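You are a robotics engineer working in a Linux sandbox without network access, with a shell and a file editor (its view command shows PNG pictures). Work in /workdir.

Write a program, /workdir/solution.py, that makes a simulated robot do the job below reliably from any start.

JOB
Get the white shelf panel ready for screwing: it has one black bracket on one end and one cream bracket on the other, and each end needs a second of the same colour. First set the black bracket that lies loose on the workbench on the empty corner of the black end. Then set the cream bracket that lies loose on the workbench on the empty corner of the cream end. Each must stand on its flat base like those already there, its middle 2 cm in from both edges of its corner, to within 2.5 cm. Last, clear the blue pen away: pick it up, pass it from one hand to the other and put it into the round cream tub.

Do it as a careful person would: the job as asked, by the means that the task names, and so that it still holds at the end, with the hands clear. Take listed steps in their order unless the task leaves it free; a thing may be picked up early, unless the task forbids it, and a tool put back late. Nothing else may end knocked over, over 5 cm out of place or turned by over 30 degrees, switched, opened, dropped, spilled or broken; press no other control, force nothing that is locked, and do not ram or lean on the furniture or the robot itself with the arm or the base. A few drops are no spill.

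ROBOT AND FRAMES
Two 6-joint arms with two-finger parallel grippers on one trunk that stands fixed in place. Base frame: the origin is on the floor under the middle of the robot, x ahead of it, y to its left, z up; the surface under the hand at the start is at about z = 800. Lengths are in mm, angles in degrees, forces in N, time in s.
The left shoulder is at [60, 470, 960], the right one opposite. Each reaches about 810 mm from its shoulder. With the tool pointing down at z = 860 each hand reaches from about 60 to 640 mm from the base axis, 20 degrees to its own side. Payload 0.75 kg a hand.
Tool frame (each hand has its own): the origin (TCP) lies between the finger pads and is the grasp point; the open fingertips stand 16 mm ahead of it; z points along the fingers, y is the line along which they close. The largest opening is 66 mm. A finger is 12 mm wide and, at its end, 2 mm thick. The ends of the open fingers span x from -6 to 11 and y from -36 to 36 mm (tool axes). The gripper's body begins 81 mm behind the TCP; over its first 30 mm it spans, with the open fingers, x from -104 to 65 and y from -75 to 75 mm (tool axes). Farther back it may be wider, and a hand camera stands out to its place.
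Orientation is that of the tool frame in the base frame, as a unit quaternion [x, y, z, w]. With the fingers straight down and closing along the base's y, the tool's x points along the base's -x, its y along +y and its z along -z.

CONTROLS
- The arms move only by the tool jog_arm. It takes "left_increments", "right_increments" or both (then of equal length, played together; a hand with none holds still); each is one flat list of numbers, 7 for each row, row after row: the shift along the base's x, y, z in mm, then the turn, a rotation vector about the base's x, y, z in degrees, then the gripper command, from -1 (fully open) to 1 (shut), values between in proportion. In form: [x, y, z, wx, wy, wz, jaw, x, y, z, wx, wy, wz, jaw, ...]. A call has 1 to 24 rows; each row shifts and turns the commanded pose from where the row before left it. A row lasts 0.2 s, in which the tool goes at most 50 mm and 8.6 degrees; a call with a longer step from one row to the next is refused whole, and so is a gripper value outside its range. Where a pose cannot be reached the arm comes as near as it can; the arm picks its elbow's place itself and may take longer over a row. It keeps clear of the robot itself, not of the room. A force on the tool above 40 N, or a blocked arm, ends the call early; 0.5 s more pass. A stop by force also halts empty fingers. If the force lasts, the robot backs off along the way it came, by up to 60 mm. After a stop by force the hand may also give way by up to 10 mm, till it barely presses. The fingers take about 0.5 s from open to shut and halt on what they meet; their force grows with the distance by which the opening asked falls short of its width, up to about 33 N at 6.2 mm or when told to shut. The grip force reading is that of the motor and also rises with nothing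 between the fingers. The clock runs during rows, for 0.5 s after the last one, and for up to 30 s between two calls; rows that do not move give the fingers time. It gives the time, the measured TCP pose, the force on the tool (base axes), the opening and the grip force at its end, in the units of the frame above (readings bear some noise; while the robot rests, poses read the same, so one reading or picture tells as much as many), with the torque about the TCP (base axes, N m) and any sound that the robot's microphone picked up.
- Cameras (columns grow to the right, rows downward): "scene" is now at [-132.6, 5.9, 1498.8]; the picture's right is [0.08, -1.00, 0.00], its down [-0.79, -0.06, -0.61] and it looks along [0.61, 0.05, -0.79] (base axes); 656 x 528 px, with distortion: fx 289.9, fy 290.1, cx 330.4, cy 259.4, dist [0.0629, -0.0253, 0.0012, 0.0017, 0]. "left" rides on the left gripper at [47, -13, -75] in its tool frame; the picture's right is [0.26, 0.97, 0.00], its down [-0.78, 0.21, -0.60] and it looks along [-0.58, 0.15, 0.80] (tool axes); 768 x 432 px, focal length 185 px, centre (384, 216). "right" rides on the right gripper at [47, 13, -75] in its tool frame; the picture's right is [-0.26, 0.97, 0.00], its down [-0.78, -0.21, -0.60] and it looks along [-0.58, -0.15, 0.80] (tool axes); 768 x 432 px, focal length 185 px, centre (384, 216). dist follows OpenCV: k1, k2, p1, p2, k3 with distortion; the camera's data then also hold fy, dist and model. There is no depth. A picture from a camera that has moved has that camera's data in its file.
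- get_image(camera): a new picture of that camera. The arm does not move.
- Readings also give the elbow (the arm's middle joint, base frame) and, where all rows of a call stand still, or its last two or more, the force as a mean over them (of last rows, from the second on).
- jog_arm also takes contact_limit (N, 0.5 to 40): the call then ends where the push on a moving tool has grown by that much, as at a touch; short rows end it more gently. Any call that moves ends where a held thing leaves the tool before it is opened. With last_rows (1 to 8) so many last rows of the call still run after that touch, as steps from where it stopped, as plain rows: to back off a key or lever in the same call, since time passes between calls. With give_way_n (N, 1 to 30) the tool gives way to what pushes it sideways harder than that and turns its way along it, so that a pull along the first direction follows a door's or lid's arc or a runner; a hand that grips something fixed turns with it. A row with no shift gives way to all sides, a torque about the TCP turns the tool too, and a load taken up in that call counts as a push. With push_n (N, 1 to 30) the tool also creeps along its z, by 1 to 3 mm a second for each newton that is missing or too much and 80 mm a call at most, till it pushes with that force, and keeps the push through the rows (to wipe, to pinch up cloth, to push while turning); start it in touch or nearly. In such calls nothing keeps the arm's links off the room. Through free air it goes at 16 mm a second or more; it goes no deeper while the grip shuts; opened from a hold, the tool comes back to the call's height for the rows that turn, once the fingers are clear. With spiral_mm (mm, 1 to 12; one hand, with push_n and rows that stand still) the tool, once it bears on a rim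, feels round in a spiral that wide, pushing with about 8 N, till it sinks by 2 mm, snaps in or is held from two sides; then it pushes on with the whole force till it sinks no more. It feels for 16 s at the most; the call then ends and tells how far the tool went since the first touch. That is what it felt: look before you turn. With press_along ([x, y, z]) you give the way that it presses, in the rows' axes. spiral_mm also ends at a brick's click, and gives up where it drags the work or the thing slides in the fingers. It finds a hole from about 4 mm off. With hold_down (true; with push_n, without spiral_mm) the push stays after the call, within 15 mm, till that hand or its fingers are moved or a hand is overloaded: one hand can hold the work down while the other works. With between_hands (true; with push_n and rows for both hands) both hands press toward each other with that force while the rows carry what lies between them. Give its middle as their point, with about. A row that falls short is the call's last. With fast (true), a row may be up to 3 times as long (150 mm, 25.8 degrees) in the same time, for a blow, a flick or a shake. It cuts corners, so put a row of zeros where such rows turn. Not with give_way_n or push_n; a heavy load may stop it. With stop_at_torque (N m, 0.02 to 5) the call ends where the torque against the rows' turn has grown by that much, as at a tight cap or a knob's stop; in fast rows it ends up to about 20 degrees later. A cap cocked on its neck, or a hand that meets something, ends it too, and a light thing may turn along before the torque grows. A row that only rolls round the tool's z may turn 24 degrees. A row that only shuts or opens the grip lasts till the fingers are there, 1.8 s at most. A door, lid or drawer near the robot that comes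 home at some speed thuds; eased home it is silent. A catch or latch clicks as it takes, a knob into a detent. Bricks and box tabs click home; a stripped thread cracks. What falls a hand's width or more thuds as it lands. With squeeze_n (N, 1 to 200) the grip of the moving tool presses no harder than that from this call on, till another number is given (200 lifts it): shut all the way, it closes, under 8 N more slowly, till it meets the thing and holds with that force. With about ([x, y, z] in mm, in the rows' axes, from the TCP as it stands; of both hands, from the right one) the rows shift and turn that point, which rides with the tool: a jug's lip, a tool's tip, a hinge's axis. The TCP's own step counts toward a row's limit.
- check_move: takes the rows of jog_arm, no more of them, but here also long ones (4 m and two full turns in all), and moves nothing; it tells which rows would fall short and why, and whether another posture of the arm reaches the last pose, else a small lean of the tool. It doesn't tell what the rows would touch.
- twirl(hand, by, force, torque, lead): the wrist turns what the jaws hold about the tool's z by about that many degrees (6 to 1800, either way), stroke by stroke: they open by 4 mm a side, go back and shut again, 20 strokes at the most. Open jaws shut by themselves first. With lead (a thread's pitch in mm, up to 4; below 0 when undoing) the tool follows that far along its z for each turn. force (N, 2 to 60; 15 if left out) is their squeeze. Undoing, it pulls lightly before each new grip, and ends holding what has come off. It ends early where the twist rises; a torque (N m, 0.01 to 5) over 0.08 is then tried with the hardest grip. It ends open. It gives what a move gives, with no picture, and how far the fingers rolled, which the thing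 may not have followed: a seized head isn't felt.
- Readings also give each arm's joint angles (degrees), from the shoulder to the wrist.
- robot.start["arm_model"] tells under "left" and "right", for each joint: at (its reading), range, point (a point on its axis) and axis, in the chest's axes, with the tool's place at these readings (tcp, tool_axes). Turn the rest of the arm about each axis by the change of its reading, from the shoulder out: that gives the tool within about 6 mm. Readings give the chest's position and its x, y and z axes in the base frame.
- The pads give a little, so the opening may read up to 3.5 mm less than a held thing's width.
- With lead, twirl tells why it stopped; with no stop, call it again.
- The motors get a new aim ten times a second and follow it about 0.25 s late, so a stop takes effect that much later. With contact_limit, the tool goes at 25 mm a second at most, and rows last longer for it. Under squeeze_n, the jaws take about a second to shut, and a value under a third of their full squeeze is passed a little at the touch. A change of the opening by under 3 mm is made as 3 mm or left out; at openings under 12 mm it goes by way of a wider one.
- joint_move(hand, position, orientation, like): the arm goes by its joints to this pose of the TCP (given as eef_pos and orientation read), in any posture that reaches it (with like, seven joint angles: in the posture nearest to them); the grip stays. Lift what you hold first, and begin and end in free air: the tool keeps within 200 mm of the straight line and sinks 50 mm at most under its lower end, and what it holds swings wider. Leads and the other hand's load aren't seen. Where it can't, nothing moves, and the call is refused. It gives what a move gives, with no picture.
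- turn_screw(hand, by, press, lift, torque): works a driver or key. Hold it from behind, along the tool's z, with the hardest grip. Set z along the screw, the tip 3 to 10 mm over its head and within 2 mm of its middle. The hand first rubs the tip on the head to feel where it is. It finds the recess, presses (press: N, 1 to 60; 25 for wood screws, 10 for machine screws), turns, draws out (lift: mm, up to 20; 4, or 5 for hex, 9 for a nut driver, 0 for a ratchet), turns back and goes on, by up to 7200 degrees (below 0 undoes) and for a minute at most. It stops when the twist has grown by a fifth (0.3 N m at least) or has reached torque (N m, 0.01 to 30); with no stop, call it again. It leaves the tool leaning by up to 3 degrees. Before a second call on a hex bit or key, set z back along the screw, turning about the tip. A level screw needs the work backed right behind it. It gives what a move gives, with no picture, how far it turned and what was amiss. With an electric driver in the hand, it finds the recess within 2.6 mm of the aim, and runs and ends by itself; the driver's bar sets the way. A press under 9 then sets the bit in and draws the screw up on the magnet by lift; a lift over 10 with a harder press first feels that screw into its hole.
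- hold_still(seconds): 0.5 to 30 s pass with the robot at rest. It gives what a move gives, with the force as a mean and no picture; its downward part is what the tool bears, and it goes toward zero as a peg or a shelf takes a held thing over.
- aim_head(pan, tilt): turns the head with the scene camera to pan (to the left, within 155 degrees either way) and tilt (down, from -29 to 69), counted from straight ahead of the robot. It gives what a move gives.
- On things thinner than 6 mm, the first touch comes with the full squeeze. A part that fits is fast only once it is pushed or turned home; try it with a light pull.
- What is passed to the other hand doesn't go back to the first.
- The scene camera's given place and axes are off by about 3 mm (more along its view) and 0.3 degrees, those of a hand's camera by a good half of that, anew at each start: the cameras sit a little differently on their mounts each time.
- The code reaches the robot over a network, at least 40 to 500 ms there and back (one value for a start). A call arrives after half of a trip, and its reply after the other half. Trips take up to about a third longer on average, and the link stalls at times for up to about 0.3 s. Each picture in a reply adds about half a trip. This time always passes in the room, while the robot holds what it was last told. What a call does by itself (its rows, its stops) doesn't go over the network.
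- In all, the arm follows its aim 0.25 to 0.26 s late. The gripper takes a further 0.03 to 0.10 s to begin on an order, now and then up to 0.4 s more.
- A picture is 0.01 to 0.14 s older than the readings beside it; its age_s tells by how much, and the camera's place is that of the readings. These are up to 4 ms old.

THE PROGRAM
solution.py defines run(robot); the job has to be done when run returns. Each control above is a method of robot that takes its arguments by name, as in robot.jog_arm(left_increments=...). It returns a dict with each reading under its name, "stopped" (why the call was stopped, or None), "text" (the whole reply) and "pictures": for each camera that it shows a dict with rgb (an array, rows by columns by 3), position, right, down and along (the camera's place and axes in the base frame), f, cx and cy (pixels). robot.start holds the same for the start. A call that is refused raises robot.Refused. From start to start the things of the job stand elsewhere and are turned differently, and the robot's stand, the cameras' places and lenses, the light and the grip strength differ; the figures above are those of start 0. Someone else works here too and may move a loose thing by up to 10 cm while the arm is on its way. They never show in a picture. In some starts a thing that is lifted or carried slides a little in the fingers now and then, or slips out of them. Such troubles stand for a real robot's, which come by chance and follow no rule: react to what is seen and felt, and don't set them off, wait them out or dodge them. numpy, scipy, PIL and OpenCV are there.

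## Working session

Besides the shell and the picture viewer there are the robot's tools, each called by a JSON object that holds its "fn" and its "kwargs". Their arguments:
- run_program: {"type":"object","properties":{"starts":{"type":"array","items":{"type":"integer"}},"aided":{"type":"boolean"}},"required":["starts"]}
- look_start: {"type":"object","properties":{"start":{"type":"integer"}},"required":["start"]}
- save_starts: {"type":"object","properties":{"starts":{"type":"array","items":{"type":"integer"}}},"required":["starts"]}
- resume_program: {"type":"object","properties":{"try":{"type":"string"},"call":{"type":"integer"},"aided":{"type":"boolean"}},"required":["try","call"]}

Start 0 reads:
time_s: 0.0
left_eef_pos: [382.9, 330.5, 1105.6]
left_orientation: [0.002, 1.0, 0.004, -0.005]
left_contact_force: [-1.6, 0.6, -1.0]
left_ft_torque: [-0.02, 0.0, -0.01]
left_finger_gap: 65.9
left_grasp_force: 0.1
left_joint angles: [23.5, -0.4, 0.0, 81.7, -0.2, 99.4, 23.2]
left_elbow: [113.0, 447.1, 1259.9]
right_eef_pos: [289.1, -24.9, 1069.6]
right_orientation: [0.0, 1.0, -0.007, -0.004]
right_contact_force: [1.7, 3.4, 2.2]
right_ft_torque: [-0.03, 0.0, -0.01]
right_finger_gap: 65.9
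right_grasp_force: 0.1
right_joint angles: [62.8, 34.7, 0.0, 36.5, 0.0, 109.7, 62.7]
right_elbow: [160.8, -274.9, 1172.8]
chest position: [-0.0, -0.1, 959.9]
chest axes: [[1.0, -0.0002, 0.0], [0.0002, 1.0, 0.0], [0.0, 0.0, 1.0]]
head pan, tilt: [4.5, 52.5]
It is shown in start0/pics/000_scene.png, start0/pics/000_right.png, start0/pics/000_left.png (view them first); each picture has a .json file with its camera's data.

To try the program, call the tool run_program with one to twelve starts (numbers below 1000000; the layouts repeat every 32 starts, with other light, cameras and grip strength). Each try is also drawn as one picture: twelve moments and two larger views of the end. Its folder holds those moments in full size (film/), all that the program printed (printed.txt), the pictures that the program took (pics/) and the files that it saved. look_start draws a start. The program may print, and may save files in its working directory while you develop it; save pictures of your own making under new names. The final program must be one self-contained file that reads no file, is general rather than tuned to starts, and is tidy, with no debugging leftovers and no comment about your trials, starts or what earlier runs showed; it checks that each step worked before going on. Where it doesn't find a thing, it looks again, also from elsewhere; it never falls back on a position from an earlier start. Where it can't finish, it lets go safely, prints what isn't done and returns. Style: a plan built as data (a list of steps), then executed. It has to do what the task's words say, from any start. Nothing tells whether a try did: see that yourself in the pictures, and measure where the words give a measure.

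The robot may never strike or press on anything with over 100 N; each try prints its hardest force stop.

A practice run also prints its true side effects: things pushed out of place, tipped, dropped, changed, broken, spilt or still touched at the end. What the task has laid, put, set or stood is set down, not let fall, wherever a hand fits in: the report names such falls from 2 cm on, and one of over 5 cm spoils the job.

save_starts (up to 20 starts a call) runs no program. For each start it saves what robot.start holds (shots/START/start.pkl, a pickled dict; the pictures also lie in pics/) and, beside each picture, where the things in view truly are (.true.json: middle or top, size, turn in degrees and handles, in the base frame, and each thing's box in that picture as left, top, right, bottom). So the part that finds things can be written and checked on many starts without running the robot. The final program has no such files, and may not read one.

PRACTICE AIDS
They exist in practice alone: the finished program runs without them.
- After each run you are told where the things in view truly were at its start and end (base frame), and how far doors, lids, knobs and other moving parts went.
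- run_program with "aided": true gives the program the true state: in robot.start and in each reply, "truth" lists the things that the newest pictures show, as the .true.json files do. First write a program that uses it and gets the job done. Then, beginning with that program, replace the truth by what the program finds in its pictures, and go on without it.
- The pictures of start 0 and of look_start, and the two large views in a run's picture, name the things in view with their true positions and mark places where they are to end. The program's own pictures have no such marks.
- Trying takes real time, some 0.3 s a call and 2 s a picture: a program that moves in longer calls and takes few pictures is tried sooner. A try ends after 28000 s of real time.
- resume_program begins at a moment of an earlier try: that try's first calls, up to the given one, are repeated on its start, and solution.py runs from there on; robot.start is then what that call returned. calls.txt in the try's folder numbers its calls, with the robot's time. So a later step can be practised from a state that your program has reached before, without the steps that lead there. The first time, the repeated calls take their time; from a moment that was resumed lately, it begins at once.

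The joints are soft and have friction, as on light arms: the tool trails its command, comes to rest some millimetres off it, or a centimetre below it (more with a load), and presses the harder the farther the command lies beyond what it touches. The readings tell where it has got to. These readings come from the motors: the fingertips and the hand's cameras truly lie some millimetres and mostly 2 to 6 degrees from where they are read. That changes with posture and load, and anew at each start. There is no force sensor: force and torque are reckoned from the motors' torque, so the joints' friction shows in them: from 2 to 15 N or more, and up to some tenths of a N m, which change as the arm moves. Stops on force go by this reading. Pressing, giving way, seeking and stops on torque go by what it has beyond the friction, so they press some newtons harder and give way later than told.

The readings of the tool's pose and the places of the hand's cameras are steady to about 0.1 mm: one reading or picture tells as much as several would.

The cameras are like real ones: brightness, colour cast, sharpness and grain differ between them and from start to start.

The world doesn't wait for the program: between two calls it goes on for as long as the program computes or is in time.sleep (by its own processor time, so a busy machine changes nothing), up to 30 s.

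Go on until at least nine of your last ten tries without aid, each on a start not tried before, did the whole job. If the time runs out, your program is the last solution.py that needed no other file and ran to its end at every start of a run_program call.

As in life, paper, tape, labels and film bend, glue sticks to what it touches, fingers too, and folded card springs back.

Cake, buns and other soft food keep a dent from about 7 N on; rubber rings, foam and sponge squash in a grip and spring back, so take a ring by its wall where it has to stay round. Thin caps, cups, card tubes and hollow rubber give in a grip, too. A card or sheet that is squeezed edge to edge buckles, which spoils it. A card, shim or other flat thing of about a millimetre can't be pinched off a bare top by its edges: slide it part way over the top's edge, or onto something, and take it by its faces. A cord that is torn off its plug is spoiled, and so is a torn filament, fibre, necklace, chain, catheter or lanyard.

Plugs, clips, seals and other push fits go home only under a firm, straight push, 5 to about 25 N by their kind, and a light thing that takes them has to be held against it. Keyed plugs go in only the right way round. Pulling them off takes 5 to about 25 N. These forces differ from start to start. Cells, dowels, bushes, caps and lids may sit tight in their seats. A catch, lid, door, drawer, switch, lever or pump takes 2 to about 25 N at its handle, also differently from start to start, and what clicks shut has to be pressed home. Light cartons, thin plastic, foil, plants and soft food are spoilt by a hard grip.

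```bash
cd /workdir && ls -laR . | head -50 && cat start0/pics/*.json; nproc; free -g; python3 -c "import cv2, scipy, numpy; print(cv2.__version__, scipy.__version__, numpy.__version__)"; pip list 2>/dev/null
```

```text
.:
total 16
drwxr-xr-x  4 agent agent 4096 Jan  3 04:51 .
drwxr-xr-x 22 root  root  4096 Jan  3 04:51 ..
drwxr-xr-x  2 agent agent 4096 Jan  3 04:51 pics
drwxr-xr-x  3 agent agent 4096 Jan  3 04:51 start0

./pics:
total 8
drwxr-xr-x 2 agent agent 4096 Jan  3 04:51 .
drwxr-xr-x 4 agent agent 4096 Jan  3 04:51 ..

./start0:
total 12
drwxr-xr-x 3 agent agent 4096 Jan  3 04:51 .
drwxr-xr-x 4 agent agent 4096 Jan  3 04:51 ..
drwxr-xr-x 2 agent agent 4096 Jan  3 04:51 pics

./start0/pics:
total 1444
drwxr-xr-x 2 agent agent   4096 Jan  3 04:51 .
drwxr-xr-x 3 agent agent   4096 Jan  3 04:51 ..
-rw-r--r-- 1 agent agent    195 Jan  1  1970 000_left.json
-rw-r--r-- 1 agent agent 507095 Jan  1  1970 000_left.png
-rw-r--r-- 1 agent agent    198 Jan  1  1970 000_right.json
-rw-r--r-- 1 agent agent 473550 Jan  1  1970 000_right.png
-rw-r--r-- 1 agent agent    271 Jan  1  1970 000_scene.json
-rw-r--r-- 1 agent agent 472348 Jan  1  1970 000_scene.png
{"position": [336.2, 317.1, 1180.6], "right": [-0.2527, 0.9675, 0.0104], "down": [0.7824, 0.198, 0.5905], "along": [0.5692, 0.1574, -0.8069], "f": 185.1, "cx": 384.0, "cy": 216.0, "age_s": 0.012}{"position": [242.3, -11.5, 1144.0], "right": [0.2567, 0.9664, -0.0147], "down": [0.7801, -0.1981, 0.5936], "along": [0.5707, -0.1638, -0.8046], "f": 185.1, "cx": 384.0, "cy": 216.0, "age_s": 0.017}{"position": [-132.6, 5.9, 1498.8], "right": [0.0779, -0.997, 0.0], "down": [-0.791, -0.0618, -0.6087], "along": [0.6068, 0.0474, -0.7934], "f": 289.9, "cx": 330.4, "cy": 259.4, "fy": 290.1, "dist": [0.0629, -0.0253, 0.0012, 0.0017, 0],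 "model": "radial", "age_s": 0.031}2
               total        used        free      shared  buff/cache   available
Mem:               3           0           3           0           0           3
Swap:              0           0           0
4.12.0 1.16.1 2.3.5
```

View /workdir/start0/pics/000_scene.png

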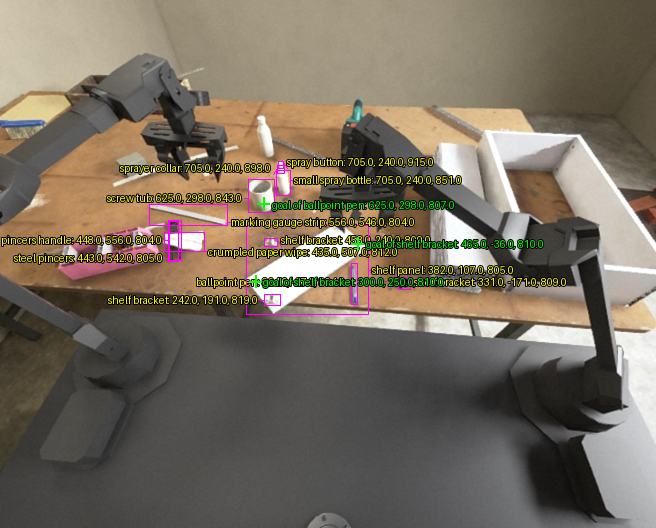

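View /workdir/start0/pics/000_right.png

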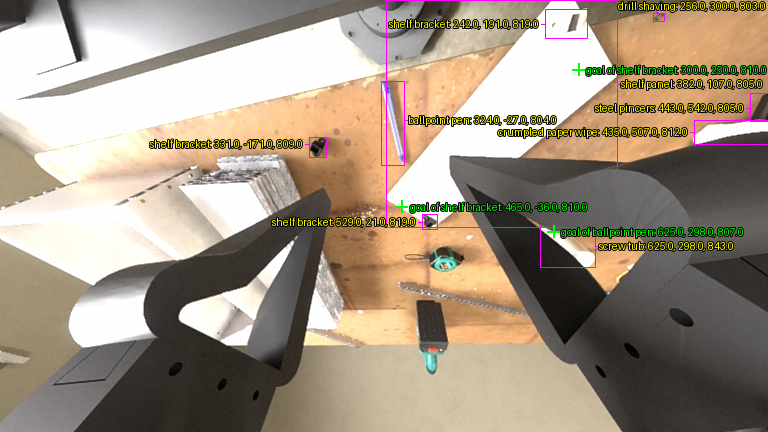

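View /workdir/start0/pics/000_left.png

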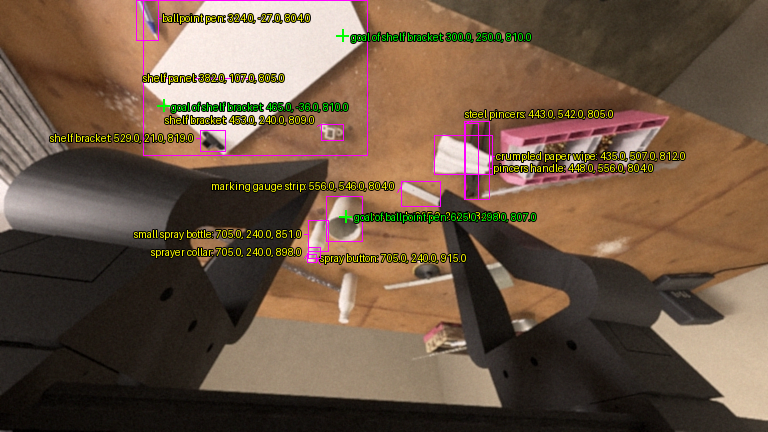

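{"fn": "save_starts", "kwargs": {"starts": [0,1,2,3,4,5,6,7,8,9,10,11,12,13,14,15,16,17,18,19]}}

```text
shots/0: start.pkl, pics/000_scene.true.json, pics/000_right.true.json, pics/000_left.true.json
shots/1: start.pkl, pics/000_scene.true.json, pics/000_right.true.json, pics/000_left.true.json
shots/2: start.pkl, pics/000_scene.true.json, pics/000_right.true.json, pics/000_left.true.json
shots/3: start.pkl, pics/000_scene.true.json, pics/000_right.true.json, pics/000_left.true.json
shots/4: start.pkl, pics/000_scene.true.json, pics/000_right.true.json, pics/000_left.true.json
shots/5: start.pkl, pics/000_scene.true.json, pics/000_right.true.json, pics/000_left.true.json
shots/6: start.pkl, pics/000_scene.true.json, pics/000_right.true.json, pics/000_left.true.json
shots/7: start.pkl, pics/000_scene.true.json, pics/000_right.true.json, pics/000_left.true.json
shots/8: start.pkl, pics/000_scene.true.json, pics/000_right.true.json, pics/000_left.true.json
shots/9: start.pkl, pics/000_scene.true.json, pics/000_right.true.json, pics/000_left.true.json
shots/10: start.pkl, pics/000_scene.true.json, pics/000_right.true.json, pics/000_left.true.json
shots/11: start.pkl, pics/000_scene.true.json, pics/000_right.true.json, pics/000_left.true.json
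shots/12: start.pkl, pics/000_scene.true.json, pics/000_right.true.json, pics/000_left.true.json
shots/13: start.pkl, pics/000_scene.true.json, pics/000_right.true.json, pics/000_left.true.json
shots/14: start.pkl, pics/000_scene.true.json, pics/000_right.true.json, pics/000_left.true.json
shots/15: start.pkl, pics/000_scene.true.json, pics/000_right.true.json, pics/000_left.true.json
shots/16: start.pkl, pics/000_scene.true.json, pics/000_right.true.json, pics/000_left.true.json
shots/17: start.pkl, pics/000_scene.true.json, pics/000_right.true.json, pics/000_left.true.json
shots/18: start.pkl, pics/000_scene.true.json, pics/000_right.true.json, pics/000_left.true.json
shots/19: start.pkl, pics/000_scene.true.json, pics/000_right.true.json, pics/000_left.true.json
```

```bash
cd /workdir && ls shots/0/pics; cat shots/0/pics/000_scene.true.json; echo; python3 -c "
import pickle
s=pickle.load(open('shots/0/start.pkl','rb'))
for k,v in s.items():
    if k=='pictures':
        for c,p in v.items(): print(c,{a:(b.shape if hasattr(b,'shape') else b) for a,b in p.items()})
    else: print(k,v)
"
```

```text
000_left.json
000_left.png
000_left.true.json
000_right.json
000_right.png
000_right.true.json
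000_scene.json
000_scene.png
000_scene.true.json
{"time_s": 0.0, "things": [{"name": "shelf bracket", "centre": [331.0, -171.0, 809.0], "size": [41.0, 19.0, 19.0], "yaw": 134.0, "tilt": 0, "foot_top_z": [800.0, 819.0], "box": [398, 277, 410, 289]}, {"name": "shelf panel face", "top": [382.0, 107.0, 810.0], "size": [340.0, 127.0], "yaw": -45.0}, {"name": "shelf bracket", "centre": [453.0, 240.0, 809.0], "size": [41.0, 19.0, 19.0], "yaw": -90.0, "tilt": 0, "foot_top_z": [800.0, 819.0], "box": [264, 238, 277, 246]}, {"name": "ballpoint pen", "centre": [324.0, -27.0, 804.0], "size": [9.0, 11.0, 134.0], "yaw": 95.0, "tilt": 90, "foot_top_z": [799.0, 810.0], "box": [351, 263, 357, 304]}, {"name": "screw tub", "centre": [625.0, 298.0, 843.0], "size": [76.0, 74.0, 85.0], "yaw": -90.0, "tilt": 0, "foot_top_z": [800.0, 885.0], "box": [248, 179, 274, 212]}, {"name": "shelf panel", "centre": [382.0, 107.0, 805.0], "size": [350.0, 137.0, 10.0], "yaw": -45.0, "tilt": 0, "foot_top_z": [800.0, 810.0], "box": [246, 225, 368, 314]}, {"name": "drill shaving", "centre": [256.0, 300.0, 803.0], "size": [6.0, 5.0, 6.0], "yaw": 126.0, "tilt": 0, "foot_top_z": [800.0, 806.0]}, {"name": "shelf bracket", "centre": [242.0, 191.0, 819.0], "size": [41.0, 19.0, 19.0], "yaw": -90.0, "tilt": 0, "foot_top_z": [810.0, 829.0], "box": [264, 294, 280, 305]}, {"name": "crumpled paper wipe", "centre": [435.0, 507.0, 812.0], "corners": [[475.0, 461.0, 813.0], [450.0, 568.0, 815.0], [411.0, 557.0, 820.0], [402.0, 450.0, 805.0]], "top_z": 831.0, "own_corners": [[419.0, 555.0, 808.0], [402.0, 450.0, 805.0], [475.0, 461.0, 813.0], [450.0, 568.0, 815.0]], "lies_open": 0.67, "box": [164, 232, 204, 251]}, {"name": "shelf bracket", "centre": [529.0, 21.0, 819.0], "size": [41.0, 19.0, 19.0], "yaw": -135.0, "tilt": 0, "foot_top_z":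 [810.0, 829.0]}, {"name": "steel pincers", "centre": [443.0, 542.0, 805.0], "size": [171.0, 31.0, 9.0], "yaw": -155.0, "tilt": 0, "foot_top_z": [800.0, 809.0], "box": [169, 221, 181, 260]}, {"name": "spray button", "centre": [705.0, 240.0, 915.0], "moves": "slides", "axis": [0.0, 0.0, -1.0], "now": -0.0, "shut_open": [0.0, 4.0], "box": [278, 161, 283, 168]}, {"name": "pincers handle", "centre": [448.0, 556.0, 804.0], "moves": "turns", "axis": [0.0, 0.0, -1.0], "pivot": [493.0, 568.0, 804.0], "now": 0.0, "shut_open": [0.0, 30.0], "box": [168, 220, 178, 261]}, {"name": "sprayer collar", "centre": [705.0, 240.0, 898.0], "size": [24.0, 24.0, 14.0], "yaw": 110.0, "tilt": 0, "foot_top_z": [891.0, 905.0], "box": [277, 165, 284, 173]}, {"name": "marking gauge strip", "centre": [556.0, 546.0, 804.0], "size": [279.0, 19.0, 8.0], "yaw": -102.0, "tilt": 180, "foot_top_z": [800.0, 808.0], "box": [149, 204, 227, 225]}, {"name": "small spray bottle", "centre": [705.0, 240.0, 851.0], "size": [38.0, 38.0, 102.0], "yaw": 110.0, "tilt": 0, "foot_top_z": [800.0, 902.0], "box": [276, 170, 290, 195]}]}
stopped None
text time_s: 0.0
left_eef_pos: [382.9, 330.5, 1105.6]
left_orientation: [0.002, 1.0, 0.004, -0.005]
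left_contact_force: [-1.6, 0.6, -1.0]
left_ft_torque: [-0.02, 0.0, -0.01]
left_finger_gap: 65.9
left_grasp_force: 0.1
left_joint angles: [23.5, -0.4, 0.0, 81.7, -0.2, 99.4, 23.2]
left_elbow: [113.0, 447.1, 1259.9]
right_eef_pos: [289.1, -24.9, 1069.6]
right_orientation: [0.0, 1.0, -0.007, -0.004]
right_contact_force: [1.7, 3.4, 2.2]
right_ft_torque: [-0.03, 0.0, -0.01]
right_finger_gap: 65.9
right_grasp_force: 0.1
right_joint angles: [62.8, 34.7, 0.0, 36.5, 0.0, 109.7, 62.7]
right_elbow: [160.8, -274.9, 1172.8]
chest position: [-0.0, -0.1, 959.9]
chest axes: [[1.0, -0.0002, 0.0], [0.0002, 1.0, 0.0], [0.0, 0.0, 1.0]]
head pan, tilt: [4.5, 52.5]
time_s 0.0
left_eef_pos [382.9, 330.5, 1105.6]
left_orientation [0.002, 1.0, 0.004, -0.005]
left_contact_force [-1.6, 0.6, -1.0]
left_ft_torque [-0.02, 0.0, -0.01]
left_finger_gap 65.9
left_grasp_force 0.1
left_joint angles [23.5, -0.4, 0.0, 81.7, -0.2, 99.4, 23.2]
left_elbow [113.0, 447.1, 1259.9]
right_eef_pos [289.1, -24.9, 1069.6]
right_orientation [0.0, 1.0, -0.007, -0.004]
right_contact_force [1.7, 3.4, 2.2]
right_ft_torque [-0.03, 0.0, -0.01]
right_finger_gap 65.9
right_grasp_force 0.1
right_joint angles [62.8, 34.7, 0.0, 36.5, 0.0, 109.7, 62.7]
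right_elbow [160.8, -274.9, 1172.8]
chest position [-0.0, -0.1, 959.9]
chest axes [[1.0, -0.0002, 0.0], [0.0002, 1.0, 0.0], [0.0, 0.0, 1.0]]
head pan, tilt [4.5, 52.5]
scene {'position': (3,), 'right': (3,), 'down': (3,), 'along': (3,), 'f': 289.9, 'cx': 330.4, 'cy': 259.4, 'fy': 290.1, 'dist': (5,), 'model': 'radial', 'age_s': 0.031, 'rgb': (528, 656, 3)}
right {'position': (3,), 'right': (3,), 'down': (3,), 'along': (3,), 'f': 185.1, 'cx': 384.0, 'cy': 216.0, 'age_s': 0.017, 'rgb': (432, 768, 3)}
left {'position': (3,), 'right': (3,), 'down': (3,), 'along': (3,), 'f': 185.1, 'cx': 384.0, 'cy': 216.0, 'age_s': 0.012, 'rgb': (432, 768, 3)}
arm_model {'left': {'at': [23.45, -0.38, 0.0, 81.74, -0.16, 99.36, 23.24], 'range': [[-175.0, 175.0], [-104.0, 70.0], [0.0, 0.0], [2.0, 178.0], [-175.0, 175.0], [-105.0, 126.0], [-175.0, 175.0]], 'point': [[60.0, 470.0, -48.1], [60.0, 470.0, 0.0], [60.0, 470.0, 0.0], [112.8, 447.1, 300.4], [294.2, 368.4, 330.4], [384.9, 329.0, 345.5], [383.8, 329.8, 240.7]], 'axis': [[0.0, 0.0, -1.0], [0.398, 0.9174, 0.0], [0.0, 0.0, 0.0], [0.398, 0.9174, 0.0], [-0.907, 0.3935, -0.1502], [0.3976, 0.9175, 0.0027], [0.0104, -0.0074, 0.9999]], 'slides': [False, False, False, False, False, False, False], 'tcp': [382.9, 330.5, 145.7], 'tool_axes': [[-1.0, 0.0025, 0.0096], [0.0025, 1.0, 0.0074], [-0.0096, 0.0074, -0.9999]]}, 'right': {'at': [62.76, 34.74, 0.0, 36.46, 0.04, 109.73, 62.73], 'range': [[-175.0, 175.0], [-104.0, 70.0], [0.0, 0.0], [2.0, 178.0], [-175.0, 175.0], [-105.0, 126.0], [-175.0, 175.0]], 'point': [[60.0, -470.0, -48.0], [60.0, -470.0, 0.0], [60.0, -470.0, 0.0], [160.6, -274.5, 212.6], [247.3, -106.1, 277.0], [290.6, -22.0, 309.2], [289.8, -23.4, 204.5]], 'axis': [[0.0, 0.0, 1.0], [-0.8891, 0.4577, 0.0], [0.0, 0.0, 0.0], [-0.8891, 0.4577,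 0.0], [0.4332, 0.8417, 0.3222], [-0.8892, 0.4575, 0.0006], [-0.0079, -0.0142, -0.9999]], 'slides': [False, False, False, False, False, False, False], 'tcp': [289.1, -24.8, 109.5], 'tool_axes': [[-1.0, 0.0, 0.0072], [-0.0001, 0.9999, -0.0142], [-0.0072, -0.0142, -0.9999]]}}
```

```bash
cd /workdir && mkdir -p tmp && python3 -c "
import cv2,numpy as np
for j in range(0,20,4):
    ims=[cv2.imread(f'shots/{i}/pics/000_scene.png') for i in range(j,j+4)]
    print([im.shape for im in ims])
    ims=[cv2.resize(im[60:380,:],None,fx=1.5,fy=1.5,interpolation=cv2.INTER_CUBIC) for im in ims]
    cv2.imwrite(f'tmp/m{j}.png',np.vstack([np.hstack(ims[:2]),np.hstack(ims[2:])]))
"
```

```text
[(528, 656, 3), (528, 656, 3), (528, 656, 3), (528, 656, 3)]
[(528, 656, 3), (528, 656, 3), (528, 656, 3), (528, 656, 3)]
[(528, 656, 3), (528, 656, 3), (528, 656, 3), (528, 656, 3)]
[(528, 656, 3), (528, 656, 3), (528, 656, 3), (528, 656, 3)]
[(528, 656, 3), (528, 656, 3), (528, 656, 3), (528, 656, 3)]
```

View /workdir/tmp/m0.png

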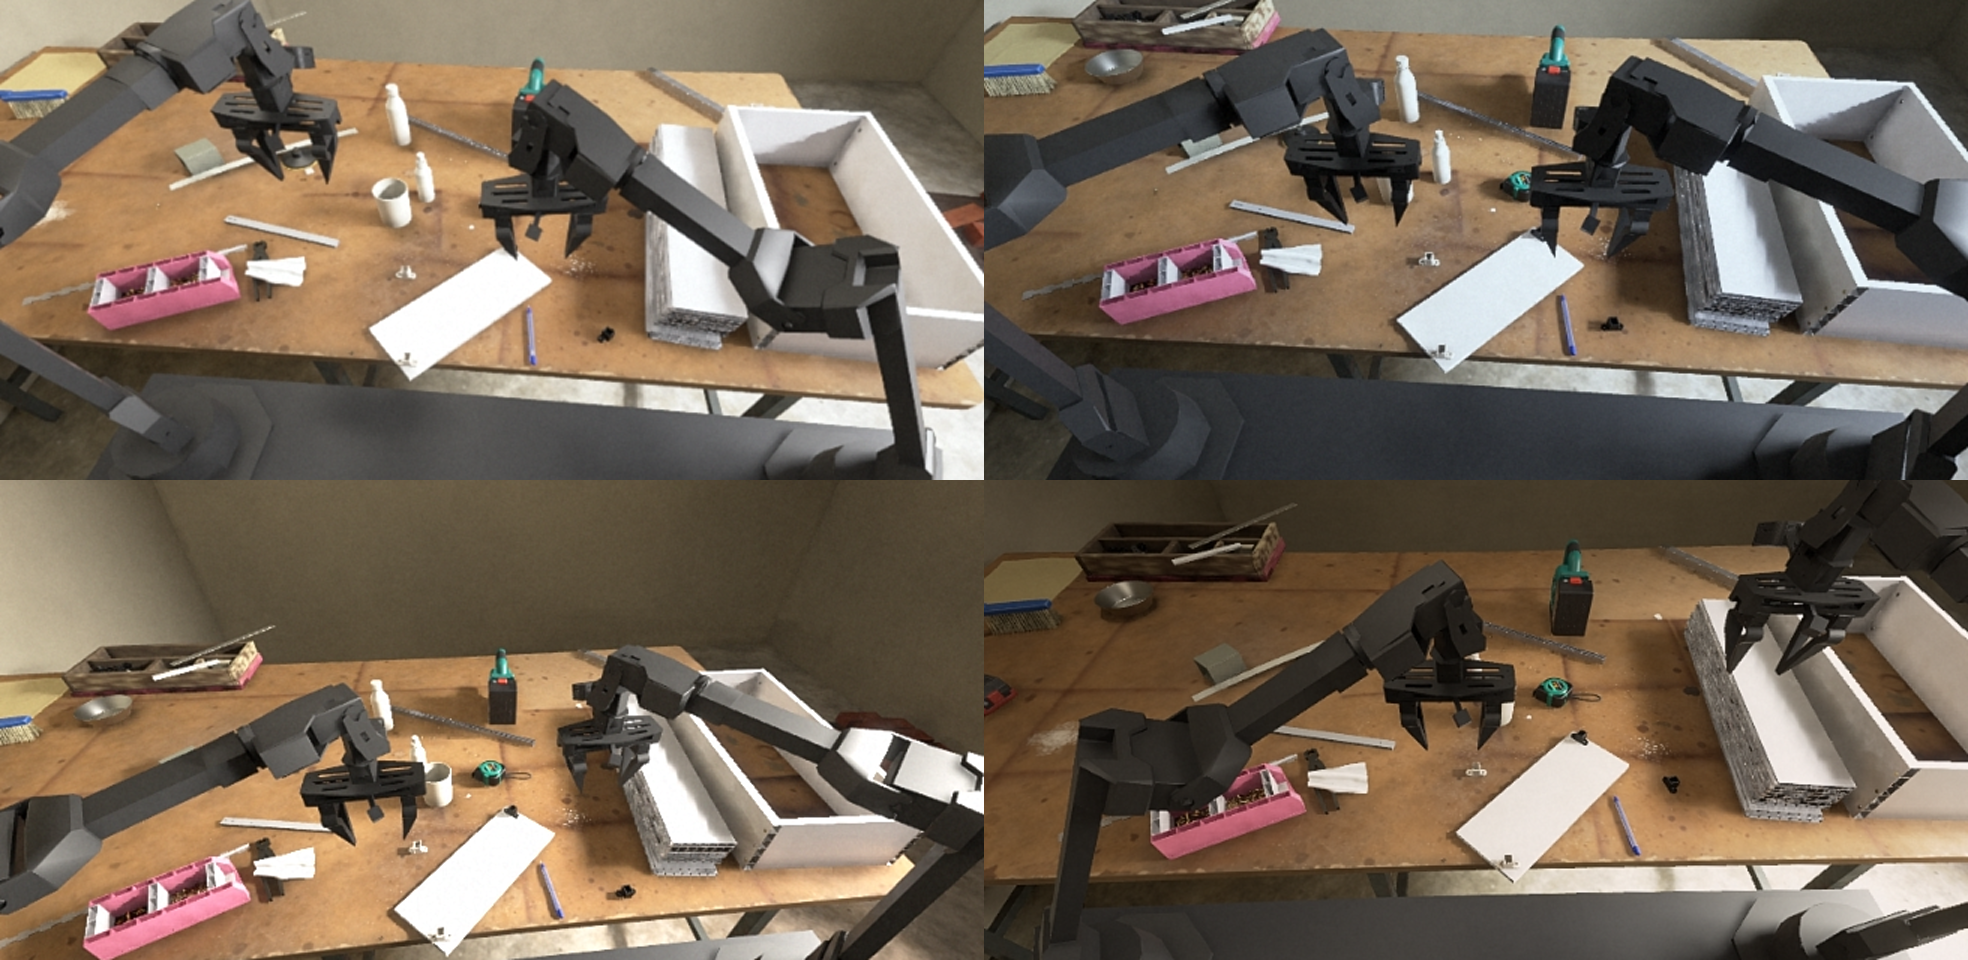

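```bash
cd /workdir && cat > tab.py <<'E'
import json,pickle,sys,glob,os
for i in sorted(int(os.path.basename(p)) for p in glob.glob('shots/*')):
    seen={}
    for c in ['scene','left','right']:
        for t in json.load(open(f'shots/{i}/pics/000_{c}.true.json'))['things']:
            if 'centre' in t: seen[(t['name'],tuple(t['centre']))]=t
    s=pickle.load(open(f'shots/{i}/start.pkl','rb'))
    print(i,'head',s['head pan, tilt'],s['pictures']['scene']['position'].round(),s['pictures']['scene']['f'],s['pictures']['left']['f'],s['pictures']['right']['f'],'L',s['left_eef_pos'],'R',s['right_eef_pos'])
    print('   ',' '.join(f"{k[0].split()[-1][:5]}{[int(x) for x in k[1]]}/{int(t.get('yaw',0))}/{t.get('tilt')}" for k,t in sorted(seen.items()) if k[0] in('shelf bracket','ballpoint pen','screw tub','shelf panel','small spray bottle')))
E
python3 tab.py; python3 - <<'E'
import json,glob,collections
d=collections.defaultdict(set)
for f in glob.glob('/workdir/shots/*/pics/*.true.json'):
    for t in json.load(open(f))['things']:
        d[t['name']].add(tuple(t.get('size',[])))
for k,v in d.items(): print(k,v)
E
```

```text
0 head [4.5, 52.5] [-133.    6. 1499.] 289.9 185.1 185.1 L [382.9, 330.5, 1105.6] R [289.1, -24.9, 1069.6]
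    pen[324, -27, 804]/95/90 tub[625, 298, 843]/-90/0 brack[242, 191, 819]/-90/0 brack[331, -171, 809]/134/0 brack[453, 240, 809]/-90/0 brack[529, 21, 819]/-135/0 panel[382, 107, 805]/-45/0 bottl[705, 240, 851]/110/0
1 head [3.4, 54.4] [-134.    4. 1496.] 300.8 185.1 185.1 L [306.1, 179.1, 1071.3] R [271.6, -102.1, 1070.0]
    pen[324, -127, 804]/95/90 tub[639, 234, 843]/132/0 brack[242, 91, 819]/-90/0 brack[322, -207, 809]/-84/0 brack[453, 140, 809]/-90/0 brack[529, -79, 819]/-135/0 panel[382, 7, 805]/-45/0
2 head [-6.7, 41.7] [-124.  -10. 1514.] 272.5 185.1 185.1 L [271.3, 105.1, 1070.8] R [344.0, -238.0, 1071.5]
    pen[324, -177, 804]/95/90 tub[610, 45, 843]/-88/0 brack[242, 41, 819]/-90/0 brack[296, -324, 809]/94/0 brack[453, 90, 809]/-90/0 brack[529, -129, 819]/-135/0 panel[382, -43, 805]/-45/0
3 head [-1.7, 51.0] [-131.   -2. 1501.] 302.5 185.1 185.1 L [289.6, 23.6, 1069.1] R [357.7, -377.2, 1128.2]
    pen[324, -277, 804]/95/90 tub[614, -59, 843]/178/0 brack[242, -59, 819]/-90/0 brack[410, -386, 809]/-168/0 brack[452, -10, 809]/-90/0 brack[529, -229, 819]/-135/0 panel[382, -143, 805]/-45/0
4 head [-18.7, 57.0] [-141.  -22. 1493.] 298.5 185.1 185.1 L [289.3, 25.8, 1069.8] R [304.7, -180.2, 1097.8]
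    pen[324, -227, 804]/95/90 tub[590, 10, 843]/-90/0 brack[242, -9, 819]/-90/0 brack[314, -348, 809]/131/0 brack[453, 40, 809]/-90/0 brack[529, -179, 819]/-135/0 panel[382, -93, 805]/-45/0
5 head [-5.2, 43.4] [-125.   -7. 1511.] 310.1 185.1 185.1 L [287.5, 41.3, 1070.1] R [351.1, -228.0, 1070.6]
    pen[324, -227, 804]/95/90 tub[633, 118, 843]/92/0 brack[242, -9, 819]/-90/0 brack[307, -323, 809]/-46/0 brack[453, 40, 809]/-90/0 brack[529, -179, 819]/-135/0 panel[382, -93, 805]/-45/0
6 head [-10.3, 44.8] [-127.  -14. 1509.] 304.4 185.1 185.1 L [288.2, 34.6, 1069.8] R [385.8, -348.0, 1071.2]
    pen[324, -277, 804]/95/90 tub[624, 87, 843]/-163/0 brack[242, -59, 819]/-90/0 brack[399, -368, 809]/-133/0 brack[452, -10, 809]/-90/0 brack[529, -229, 819]/-135/0 panel[382, -143, 805]/-45/0
7 head [-5.6, 45.4] [-126.   -8. 1508.] 333.6 185.1 185.1 L [278.7, 80.4, 1070.5] R [288.5, -204.8, 1123.9]
    pen[324, -227, 804]/95/90 tub[614, 82, 843]/-167/0 brack[242, -9, 819]/-90/0 brack[432, -314, 809]/-105/0 brack[453, 40, 809]/-90/0 brack[529, -179, 819]/-135/0 panel[382, -93, 805]/-45/0
8 head [3.6, 48.8] [-129.    5. 1504.] 295.7 185.1 185.1 L [264.3, 120.6, 1103.6] R [314.2, -163.7, 1071.6]
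    pen[324, -177, 804]/95/90 tub[641, 185, 843]/67/0 brack[242, 41, 819]/-90/0 brack[429, -313, 809]/4/0 brack[453, 90, 809]/-90/0 brack[529, -129, 819]/-135/0 panel[382, -43, 805]/-45/0
9 head [-21.1, 58.6] [-143.  -24. 1491.] 324.8 185.1 185.1 L [289.1, 28.8, 1068.9] R [346.2, -234.2, 1070.8]
    pen[324, -227, 804]/95/90 tub[618, 7, 843]/-2/0 brack[242, -9, 819]/-90/0 brack[387, -375, 809]/-27/0 brack[453, 40, 809]/-90/0 brack[529, -179, 819]/-135/0 panel[382, -93, 805]/-45/0
10 head [-6.4, 52.2] [-133.   -8. 1499.] 278.3 185.1 185.1 L [285.5, 54.1, 1069.8] R [292.0, -200.7, 1124.8]
    pen[324, -227, 804]/95/90 tub[617, -17, 843]/107/0 brack[242, -9, 819]/-90/0 brack[419, -393, 809]/172/0 brack[453, 40, 809]/-90/0 brack[529, -179, 819]/-135/0 panel[382, -93, 805]/-45/0
11 head [0.3, 46.0] [-126.    0. 1508.] 310.3 185.1 185.1 L [261.7, 127.2, 1070.4] R [307.7, -175.6, 1113.5]
    pen[324, -177, 804]/95/90 tub[577, 185, 843]/90/0 brack[242, 41, 819]/-90/0 brack[359, -268, 809]/-56/0 brack[453, 90, 809]/-90/0 brack[529, -129, 819]/-135/0 panel[382, -43, 805]/-45/0
12 head [-3.1, 46.1] [-127.   -4. 1508.] 289.0 185.1 185.1 L [286.4, 46.6, 1069.8] R [307.8, -283.9, 1157.2]
    pen[324, -277, 804]/95/90 tub[615, 71, 843]/-74/0 brack[242, -59, 819]/-90/0 brack[371, -425, 809]/131/0 brack[453, -10, 809]/-90/0 brack[529, -229, 819]/-135/0 panel[382, -143, 805]/-45/0
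13 head [-15.6, 53.8] [-136.  -20. 1497.] 286.7 185.1 185.1 L [287.2, 44.1, 1069.7] R [270.3, -229.6, 1157.3]
    pen[324, -227, 804]/95/90 tub[622, 34, 843]/169/0 brack[242, -9, 819]/-90/0 brack[365, -383, 809]/143/0 brack[453, 40, 809]/-90/0 brack[529, -179, 819]/-135/0 panel[382, -93, 805]/-45/0
14 head [-5.5, 50.4] [-131.   -7. 1502.] 300.6 185.1 185.1 L [269.9, 107.8, 1097.4] R [305.7, -179.0, 1091.6]
    pen[324, -177, 804]/95/90 tub[613, 155, 843]/-177/0 brack[242, 41, 819]/-90/0 brack[390, -316, 809]/171/0 brack[453, 90, 809]/-90/0 brack[529, -129, 819]/-135/0 panel[382, -43, 805]/-45/0
15 head [-25.8, 54.1] [-141.  -32. 1497.] 277.8 185.1 185.1 L [280.3, 74.9, 1070.5] R [319.1, -270.8, 1127.5]
    pen[324, -227, 804]/95/90 tub[612, -4, 843]/-100/0 brack[242, -9, 819]/-90/0 brack[423, -331, 809]/-80/0 brack[453, 40, 809]/-90/0 brack[529, -179, 819]/-135/0 panel[382, -93, 805]/-45/0
16 head [-8.6, 50.3] [-131.  -12. 1502.] 278.0 185.1 185.1 L [278.4, 82.3, 1070.6] R [290.4, -203.8, 1141.5]
    pen[324, -227, 804]/95/90 tub[635, 125, 843]/-162/0 brack[242, -9, 819]/-90/0 brack[290, -318, 809]/-125/0 brack[453, 40, 809]/-90/0 brack[529, -179, 819]/-135/0 panel[382, -93, 805]/-45/0
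17 head [-18.1, 49.7] [-134.  -24. 1502.] 267.5 185.1 185.1 L [279.4, 77.5, 1069.9] R [323.1, -266.2, 1104.8]
    pen[324, -227, 804]/95/90 tub[624, -8, 843]/-91/0 brack[242, -9, 819]/-90/0 brack[376, -315, 809]/61/0 brack[453, 40, 809]/-90/0 brack[529, -179, 819]/-135/0 panel[382, -93, 805]/-45/0
18 head [-5.3, 54.3] [-134.   -7. 1496.] 293.0 185.1 185.1 L [287.2, 45.7, 1092.4] R [260.2, -128.1, 1094.8]
    pen[374, -227, 804]/95/90 tub[706, 129, 843]/169/0 brack[292, -9, 819]/-90/0 brack[428, -360, 809]/-161/0 brack[503, 40, 809]/-90/0 brack[579, -179, 819]/-135/0 panel[432, -93, 805]/-45/0
19 head [-8.6, 49.2] [-130.  -12. 1503.] 260.6 185.1 185.1 L [288.8, 32.4, 1068.9] R [309.0, -282.8, 1175.8]
    pen[324, -277, 804]/95/90 tub[606, -19, 843]/-1/0 brack[242, -59, 819]/-90/0 brack[373, -374, 809]/-4/0 brack[453, -10, 809]/-90/0 brack[529, -229, 819]/-135/0 panel[382, -143, 805]/-45/0
shelf bracket {(41.0, 19.0, 19.0)}
shelf panel face {(340.0, 127.0)}
ballpoint pen {(9.0, 11.0, 134.0)}
screw tub {(76.0, 74.0, 85.0)}
shelf panel {(350.0, 137.0, 10.0)}
crumpled paper wipe {()}
steel pincers {(171.0, 31.0, 9.0)}
pincers handle {()}
long drawer board {(580.0, 128.0, 10.0)}
spray button {()}
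sprayer collar {(24.0, 24.0, 14.0)}
drill shaving {(6.0, 5.0, 6.0)}
tape measure {(66.0, 64.0, 36.0)}
wrist loop {()}
marking gauge strip {(279.0, 19.0, 8.0)}
small spray bottle {(38.0, 38.0, 102.0)}
```

```bash
cd /workdir && python3 - <<'E'
import cv2,numpy as np,json
tiles=[]
for i in range(20):
    for c in ['left','right']:
        im=cv2.imread(f'shots/{i}/pics/000_{c}.png')
        for t in json.load(open(f'shots/{i}/pics/000_{c}.true.json'))['things']:
            if t['name']=='shelf bracket' and 'box' in t:
                l,tp,r,b=t['box']
                if (r-l)*(b-tp)<500: continue
                x,y=(l+r)//2,(tp+b)//2
                p=cv2.getRectSubPix(im,(56,56),(x,y))
                tiles.append(cv2.resize(p,(196,196),interpolation=cv2.INTER_CUBIC))
print(len(tiles))
tiles=tiles[:40]
while len(tiles)%8: tiles.append(np.zeros_like(tiles[0]))
cv2.imwrite('tmp/a.png',np.vstack([np.hstack(tiles[k:k+8]) for k in range(0,len(tiles),8)]))
E
python3 -c "help('modules')" 2>/dev/null | tr -s ' \n' ' ' | fold -w 200 | grep -i -o -E "mujoco|torch|sklearn|skimage|matplotlib|numba|trimesh" | sort -u; which gcc g++
```

```text
49
mujocowhich: no gcc in (/usr/local/sbin:/usr/local/bin:/usr/sbin:/usr/bin:/sbin:/bin)
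which: no g++ in (/usr/local/sbin:/usr/local/bin:/usr/sbin:/usr/bin:/sbin:/bin)
```

View /workdir/tmp/a.png

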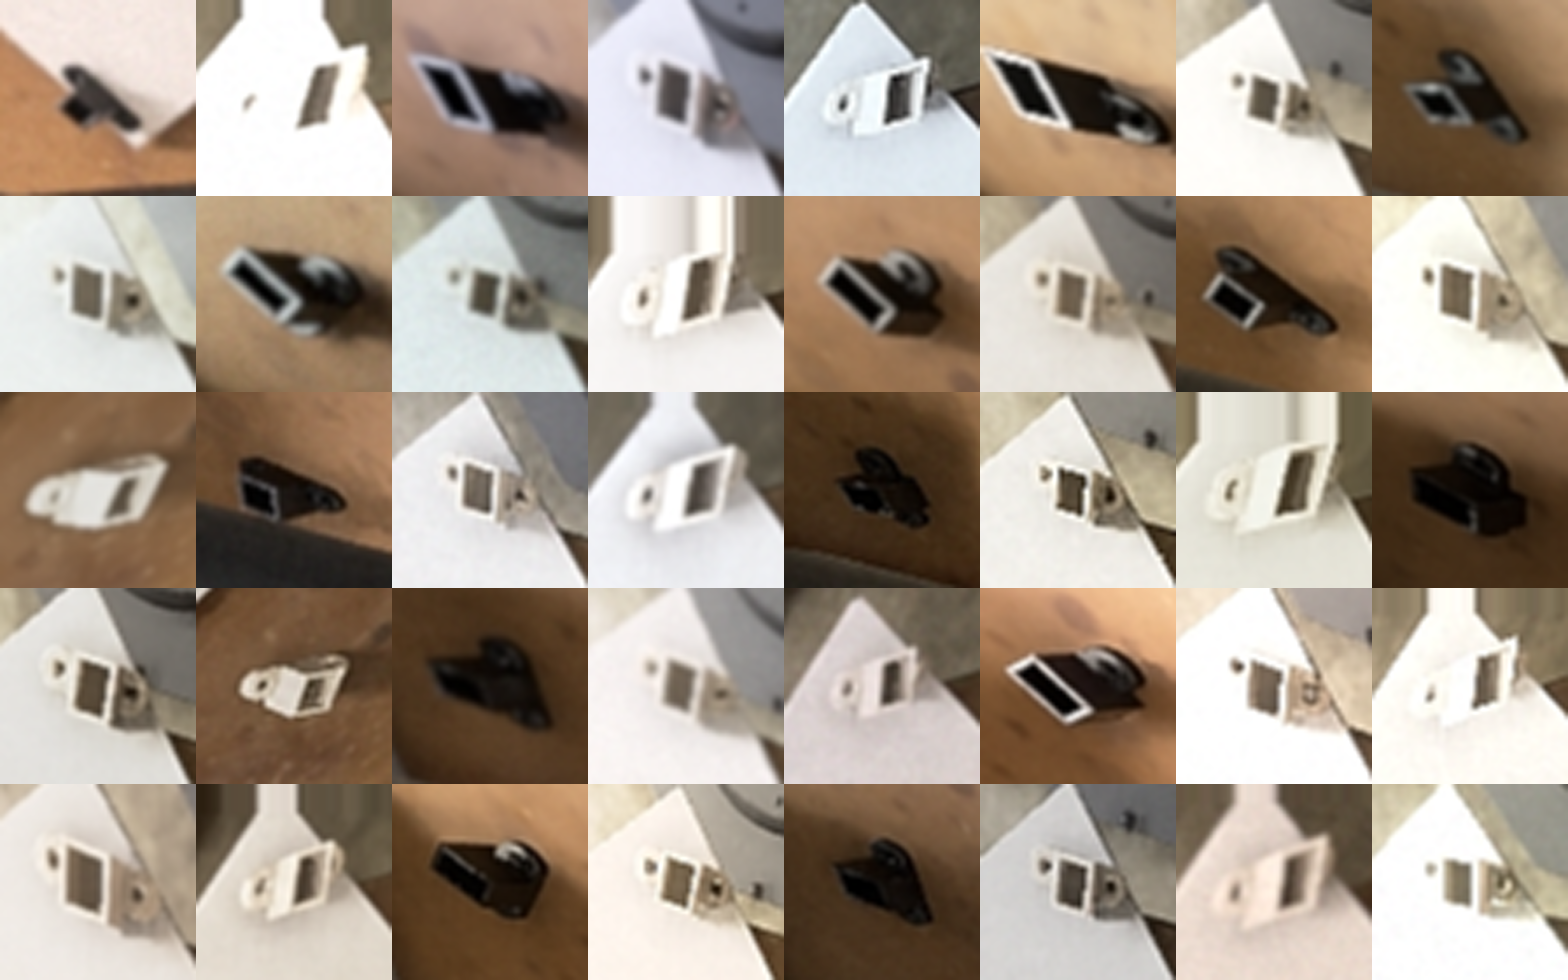

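```bash
cd /workdir && cat > base.py <<'E'
import numpy as np, cv2, pickle
from scipy.spatial.transform import Rotation as Rot
DOWN=np.diag([-1.,1.,-1.])
def rz(d): return Rot.from_euler('z',d,degrees=True).as_matrix()
def ry(d): return Rot.from_euler('y',d,degrees=True).as_matrix()
def rx(d): return Rot.from_euler('x',d,degrees=True).as_matrix()
class B:
    def __init__(s,robot):
        s.r=robot; s.last=robot.start; s.log=[]
        s.cmd={h:s.pose(h) for h in('left','right')}; s.jaw={'left':-1,'right':-1}
    def pose(s,h): return np.array(s.last[h+'_eef_pos'],float),Rot.from_quat(s.last[h+'_orientation']).as_matrix()
    def show(s,h,tag=''):
        p,R=s.pose(h); c,C=s.cmd[h]; r=s.last
        print(tag,h,'t',r['time_s'],'cmd',c.round(1),'err',(p-c).round(1),'rot',Rot.from_matrix(R@C.T).as_rotvec(degrees=True).round(1),'F',r[h+'_contact_force'],'gap',r[h+'_finger_gap'],r[h+'_grasp_force'],r['stopped'],list(r['pictures']))
    def go(s,h,p=None,R=None,jaw=None,step=30,turn=8,hold=0,**kw):
        c,C=s.cmd[h]; p=c if p is None else np.array(p,float); R=C if R is None else R
        if jaw is not None: s.jaw[h]=jaw
        w=Rot.from_matrix(R@C.T).as_rotvec(degrees=True)
        n=int(max(1,np.ceil(np.linalg.norm(p-c)/step),np.ceil(np.linalg.norm(w)/turn)))
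        rows=[[*((p-c)/n),*(w/n),s.jaw[h]]]*n+[[0]*6+[s.jaw[h]]]*hold
        for k in range(0,len(rows),24):
            s.last=s.r.jog_arm(**{h+'_increments':[float(x) for r in rows[k:k+24] for x in r]},**kw)
        s.cmd[h]=(p,R); s.show(h)
    def pic(s,cam,tag=''):
        r=s.r.get_image(camera=cam); s.log.append((tag,cam,r)); return r
    def save(s): pickle.dump(s.log,open('log.pkl','wb'))
E
cat base.py > solution.py; cat >> solution.py <<'E'
def run(robot):
    b=B(robot)
    print(type(robot.start.get('truth')), str(robot.start.get('truth'))[:300])
    b.go('right',[300,-350,1080],DOWN)
    print(b.last['text'])
    b.go('right')
    b.go('right')
    b.go('left',[300,450,1080],DOWN)
    r=robot.aim_head(pan=5,tilt=52); print(list(r['pictures']))
    r=b.pic('scene','survey'); print(r['text']); print(r.keys())
    R=rz(134-90)@DOWN
    b.go('right',[331,-171,950],R); b.pic('right'); 
    b.go('right',[331,-171,900],R); b.pic('right'); 
    b.go('right',[331,-171,860],R); b.pic('right'); b.pic('scene')
    R=rz(134-180)@DOWN
    b.go('right',[331,-171,860],R); b.pic('right'); 
    b.go('right',[331,-171,840],R); b.pic('right');
    for z in range(836,798,-3):
        b.go('right',[331,-171,z],R)
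    b.pic('right'); b.pic('scene')
    for z in range(803,830,3):
        b.go('right',[331,-171,z],R)
    b.go('right',jaw=1,hold=2); b.pic('right')
    b.go('right',[331,-171,880],R); b.pic('right')
    b.go('right',[331,-171,810],R,step=4,contact_limit=5);print(b.last['text']); b.pic('right')
    b.go('right')
    b.go('right',jaw=-1,hold=2)
    b.go('right',[331,-171,900],R); b.pic('right')
    b.save()
E
```

```text
(no output)
```

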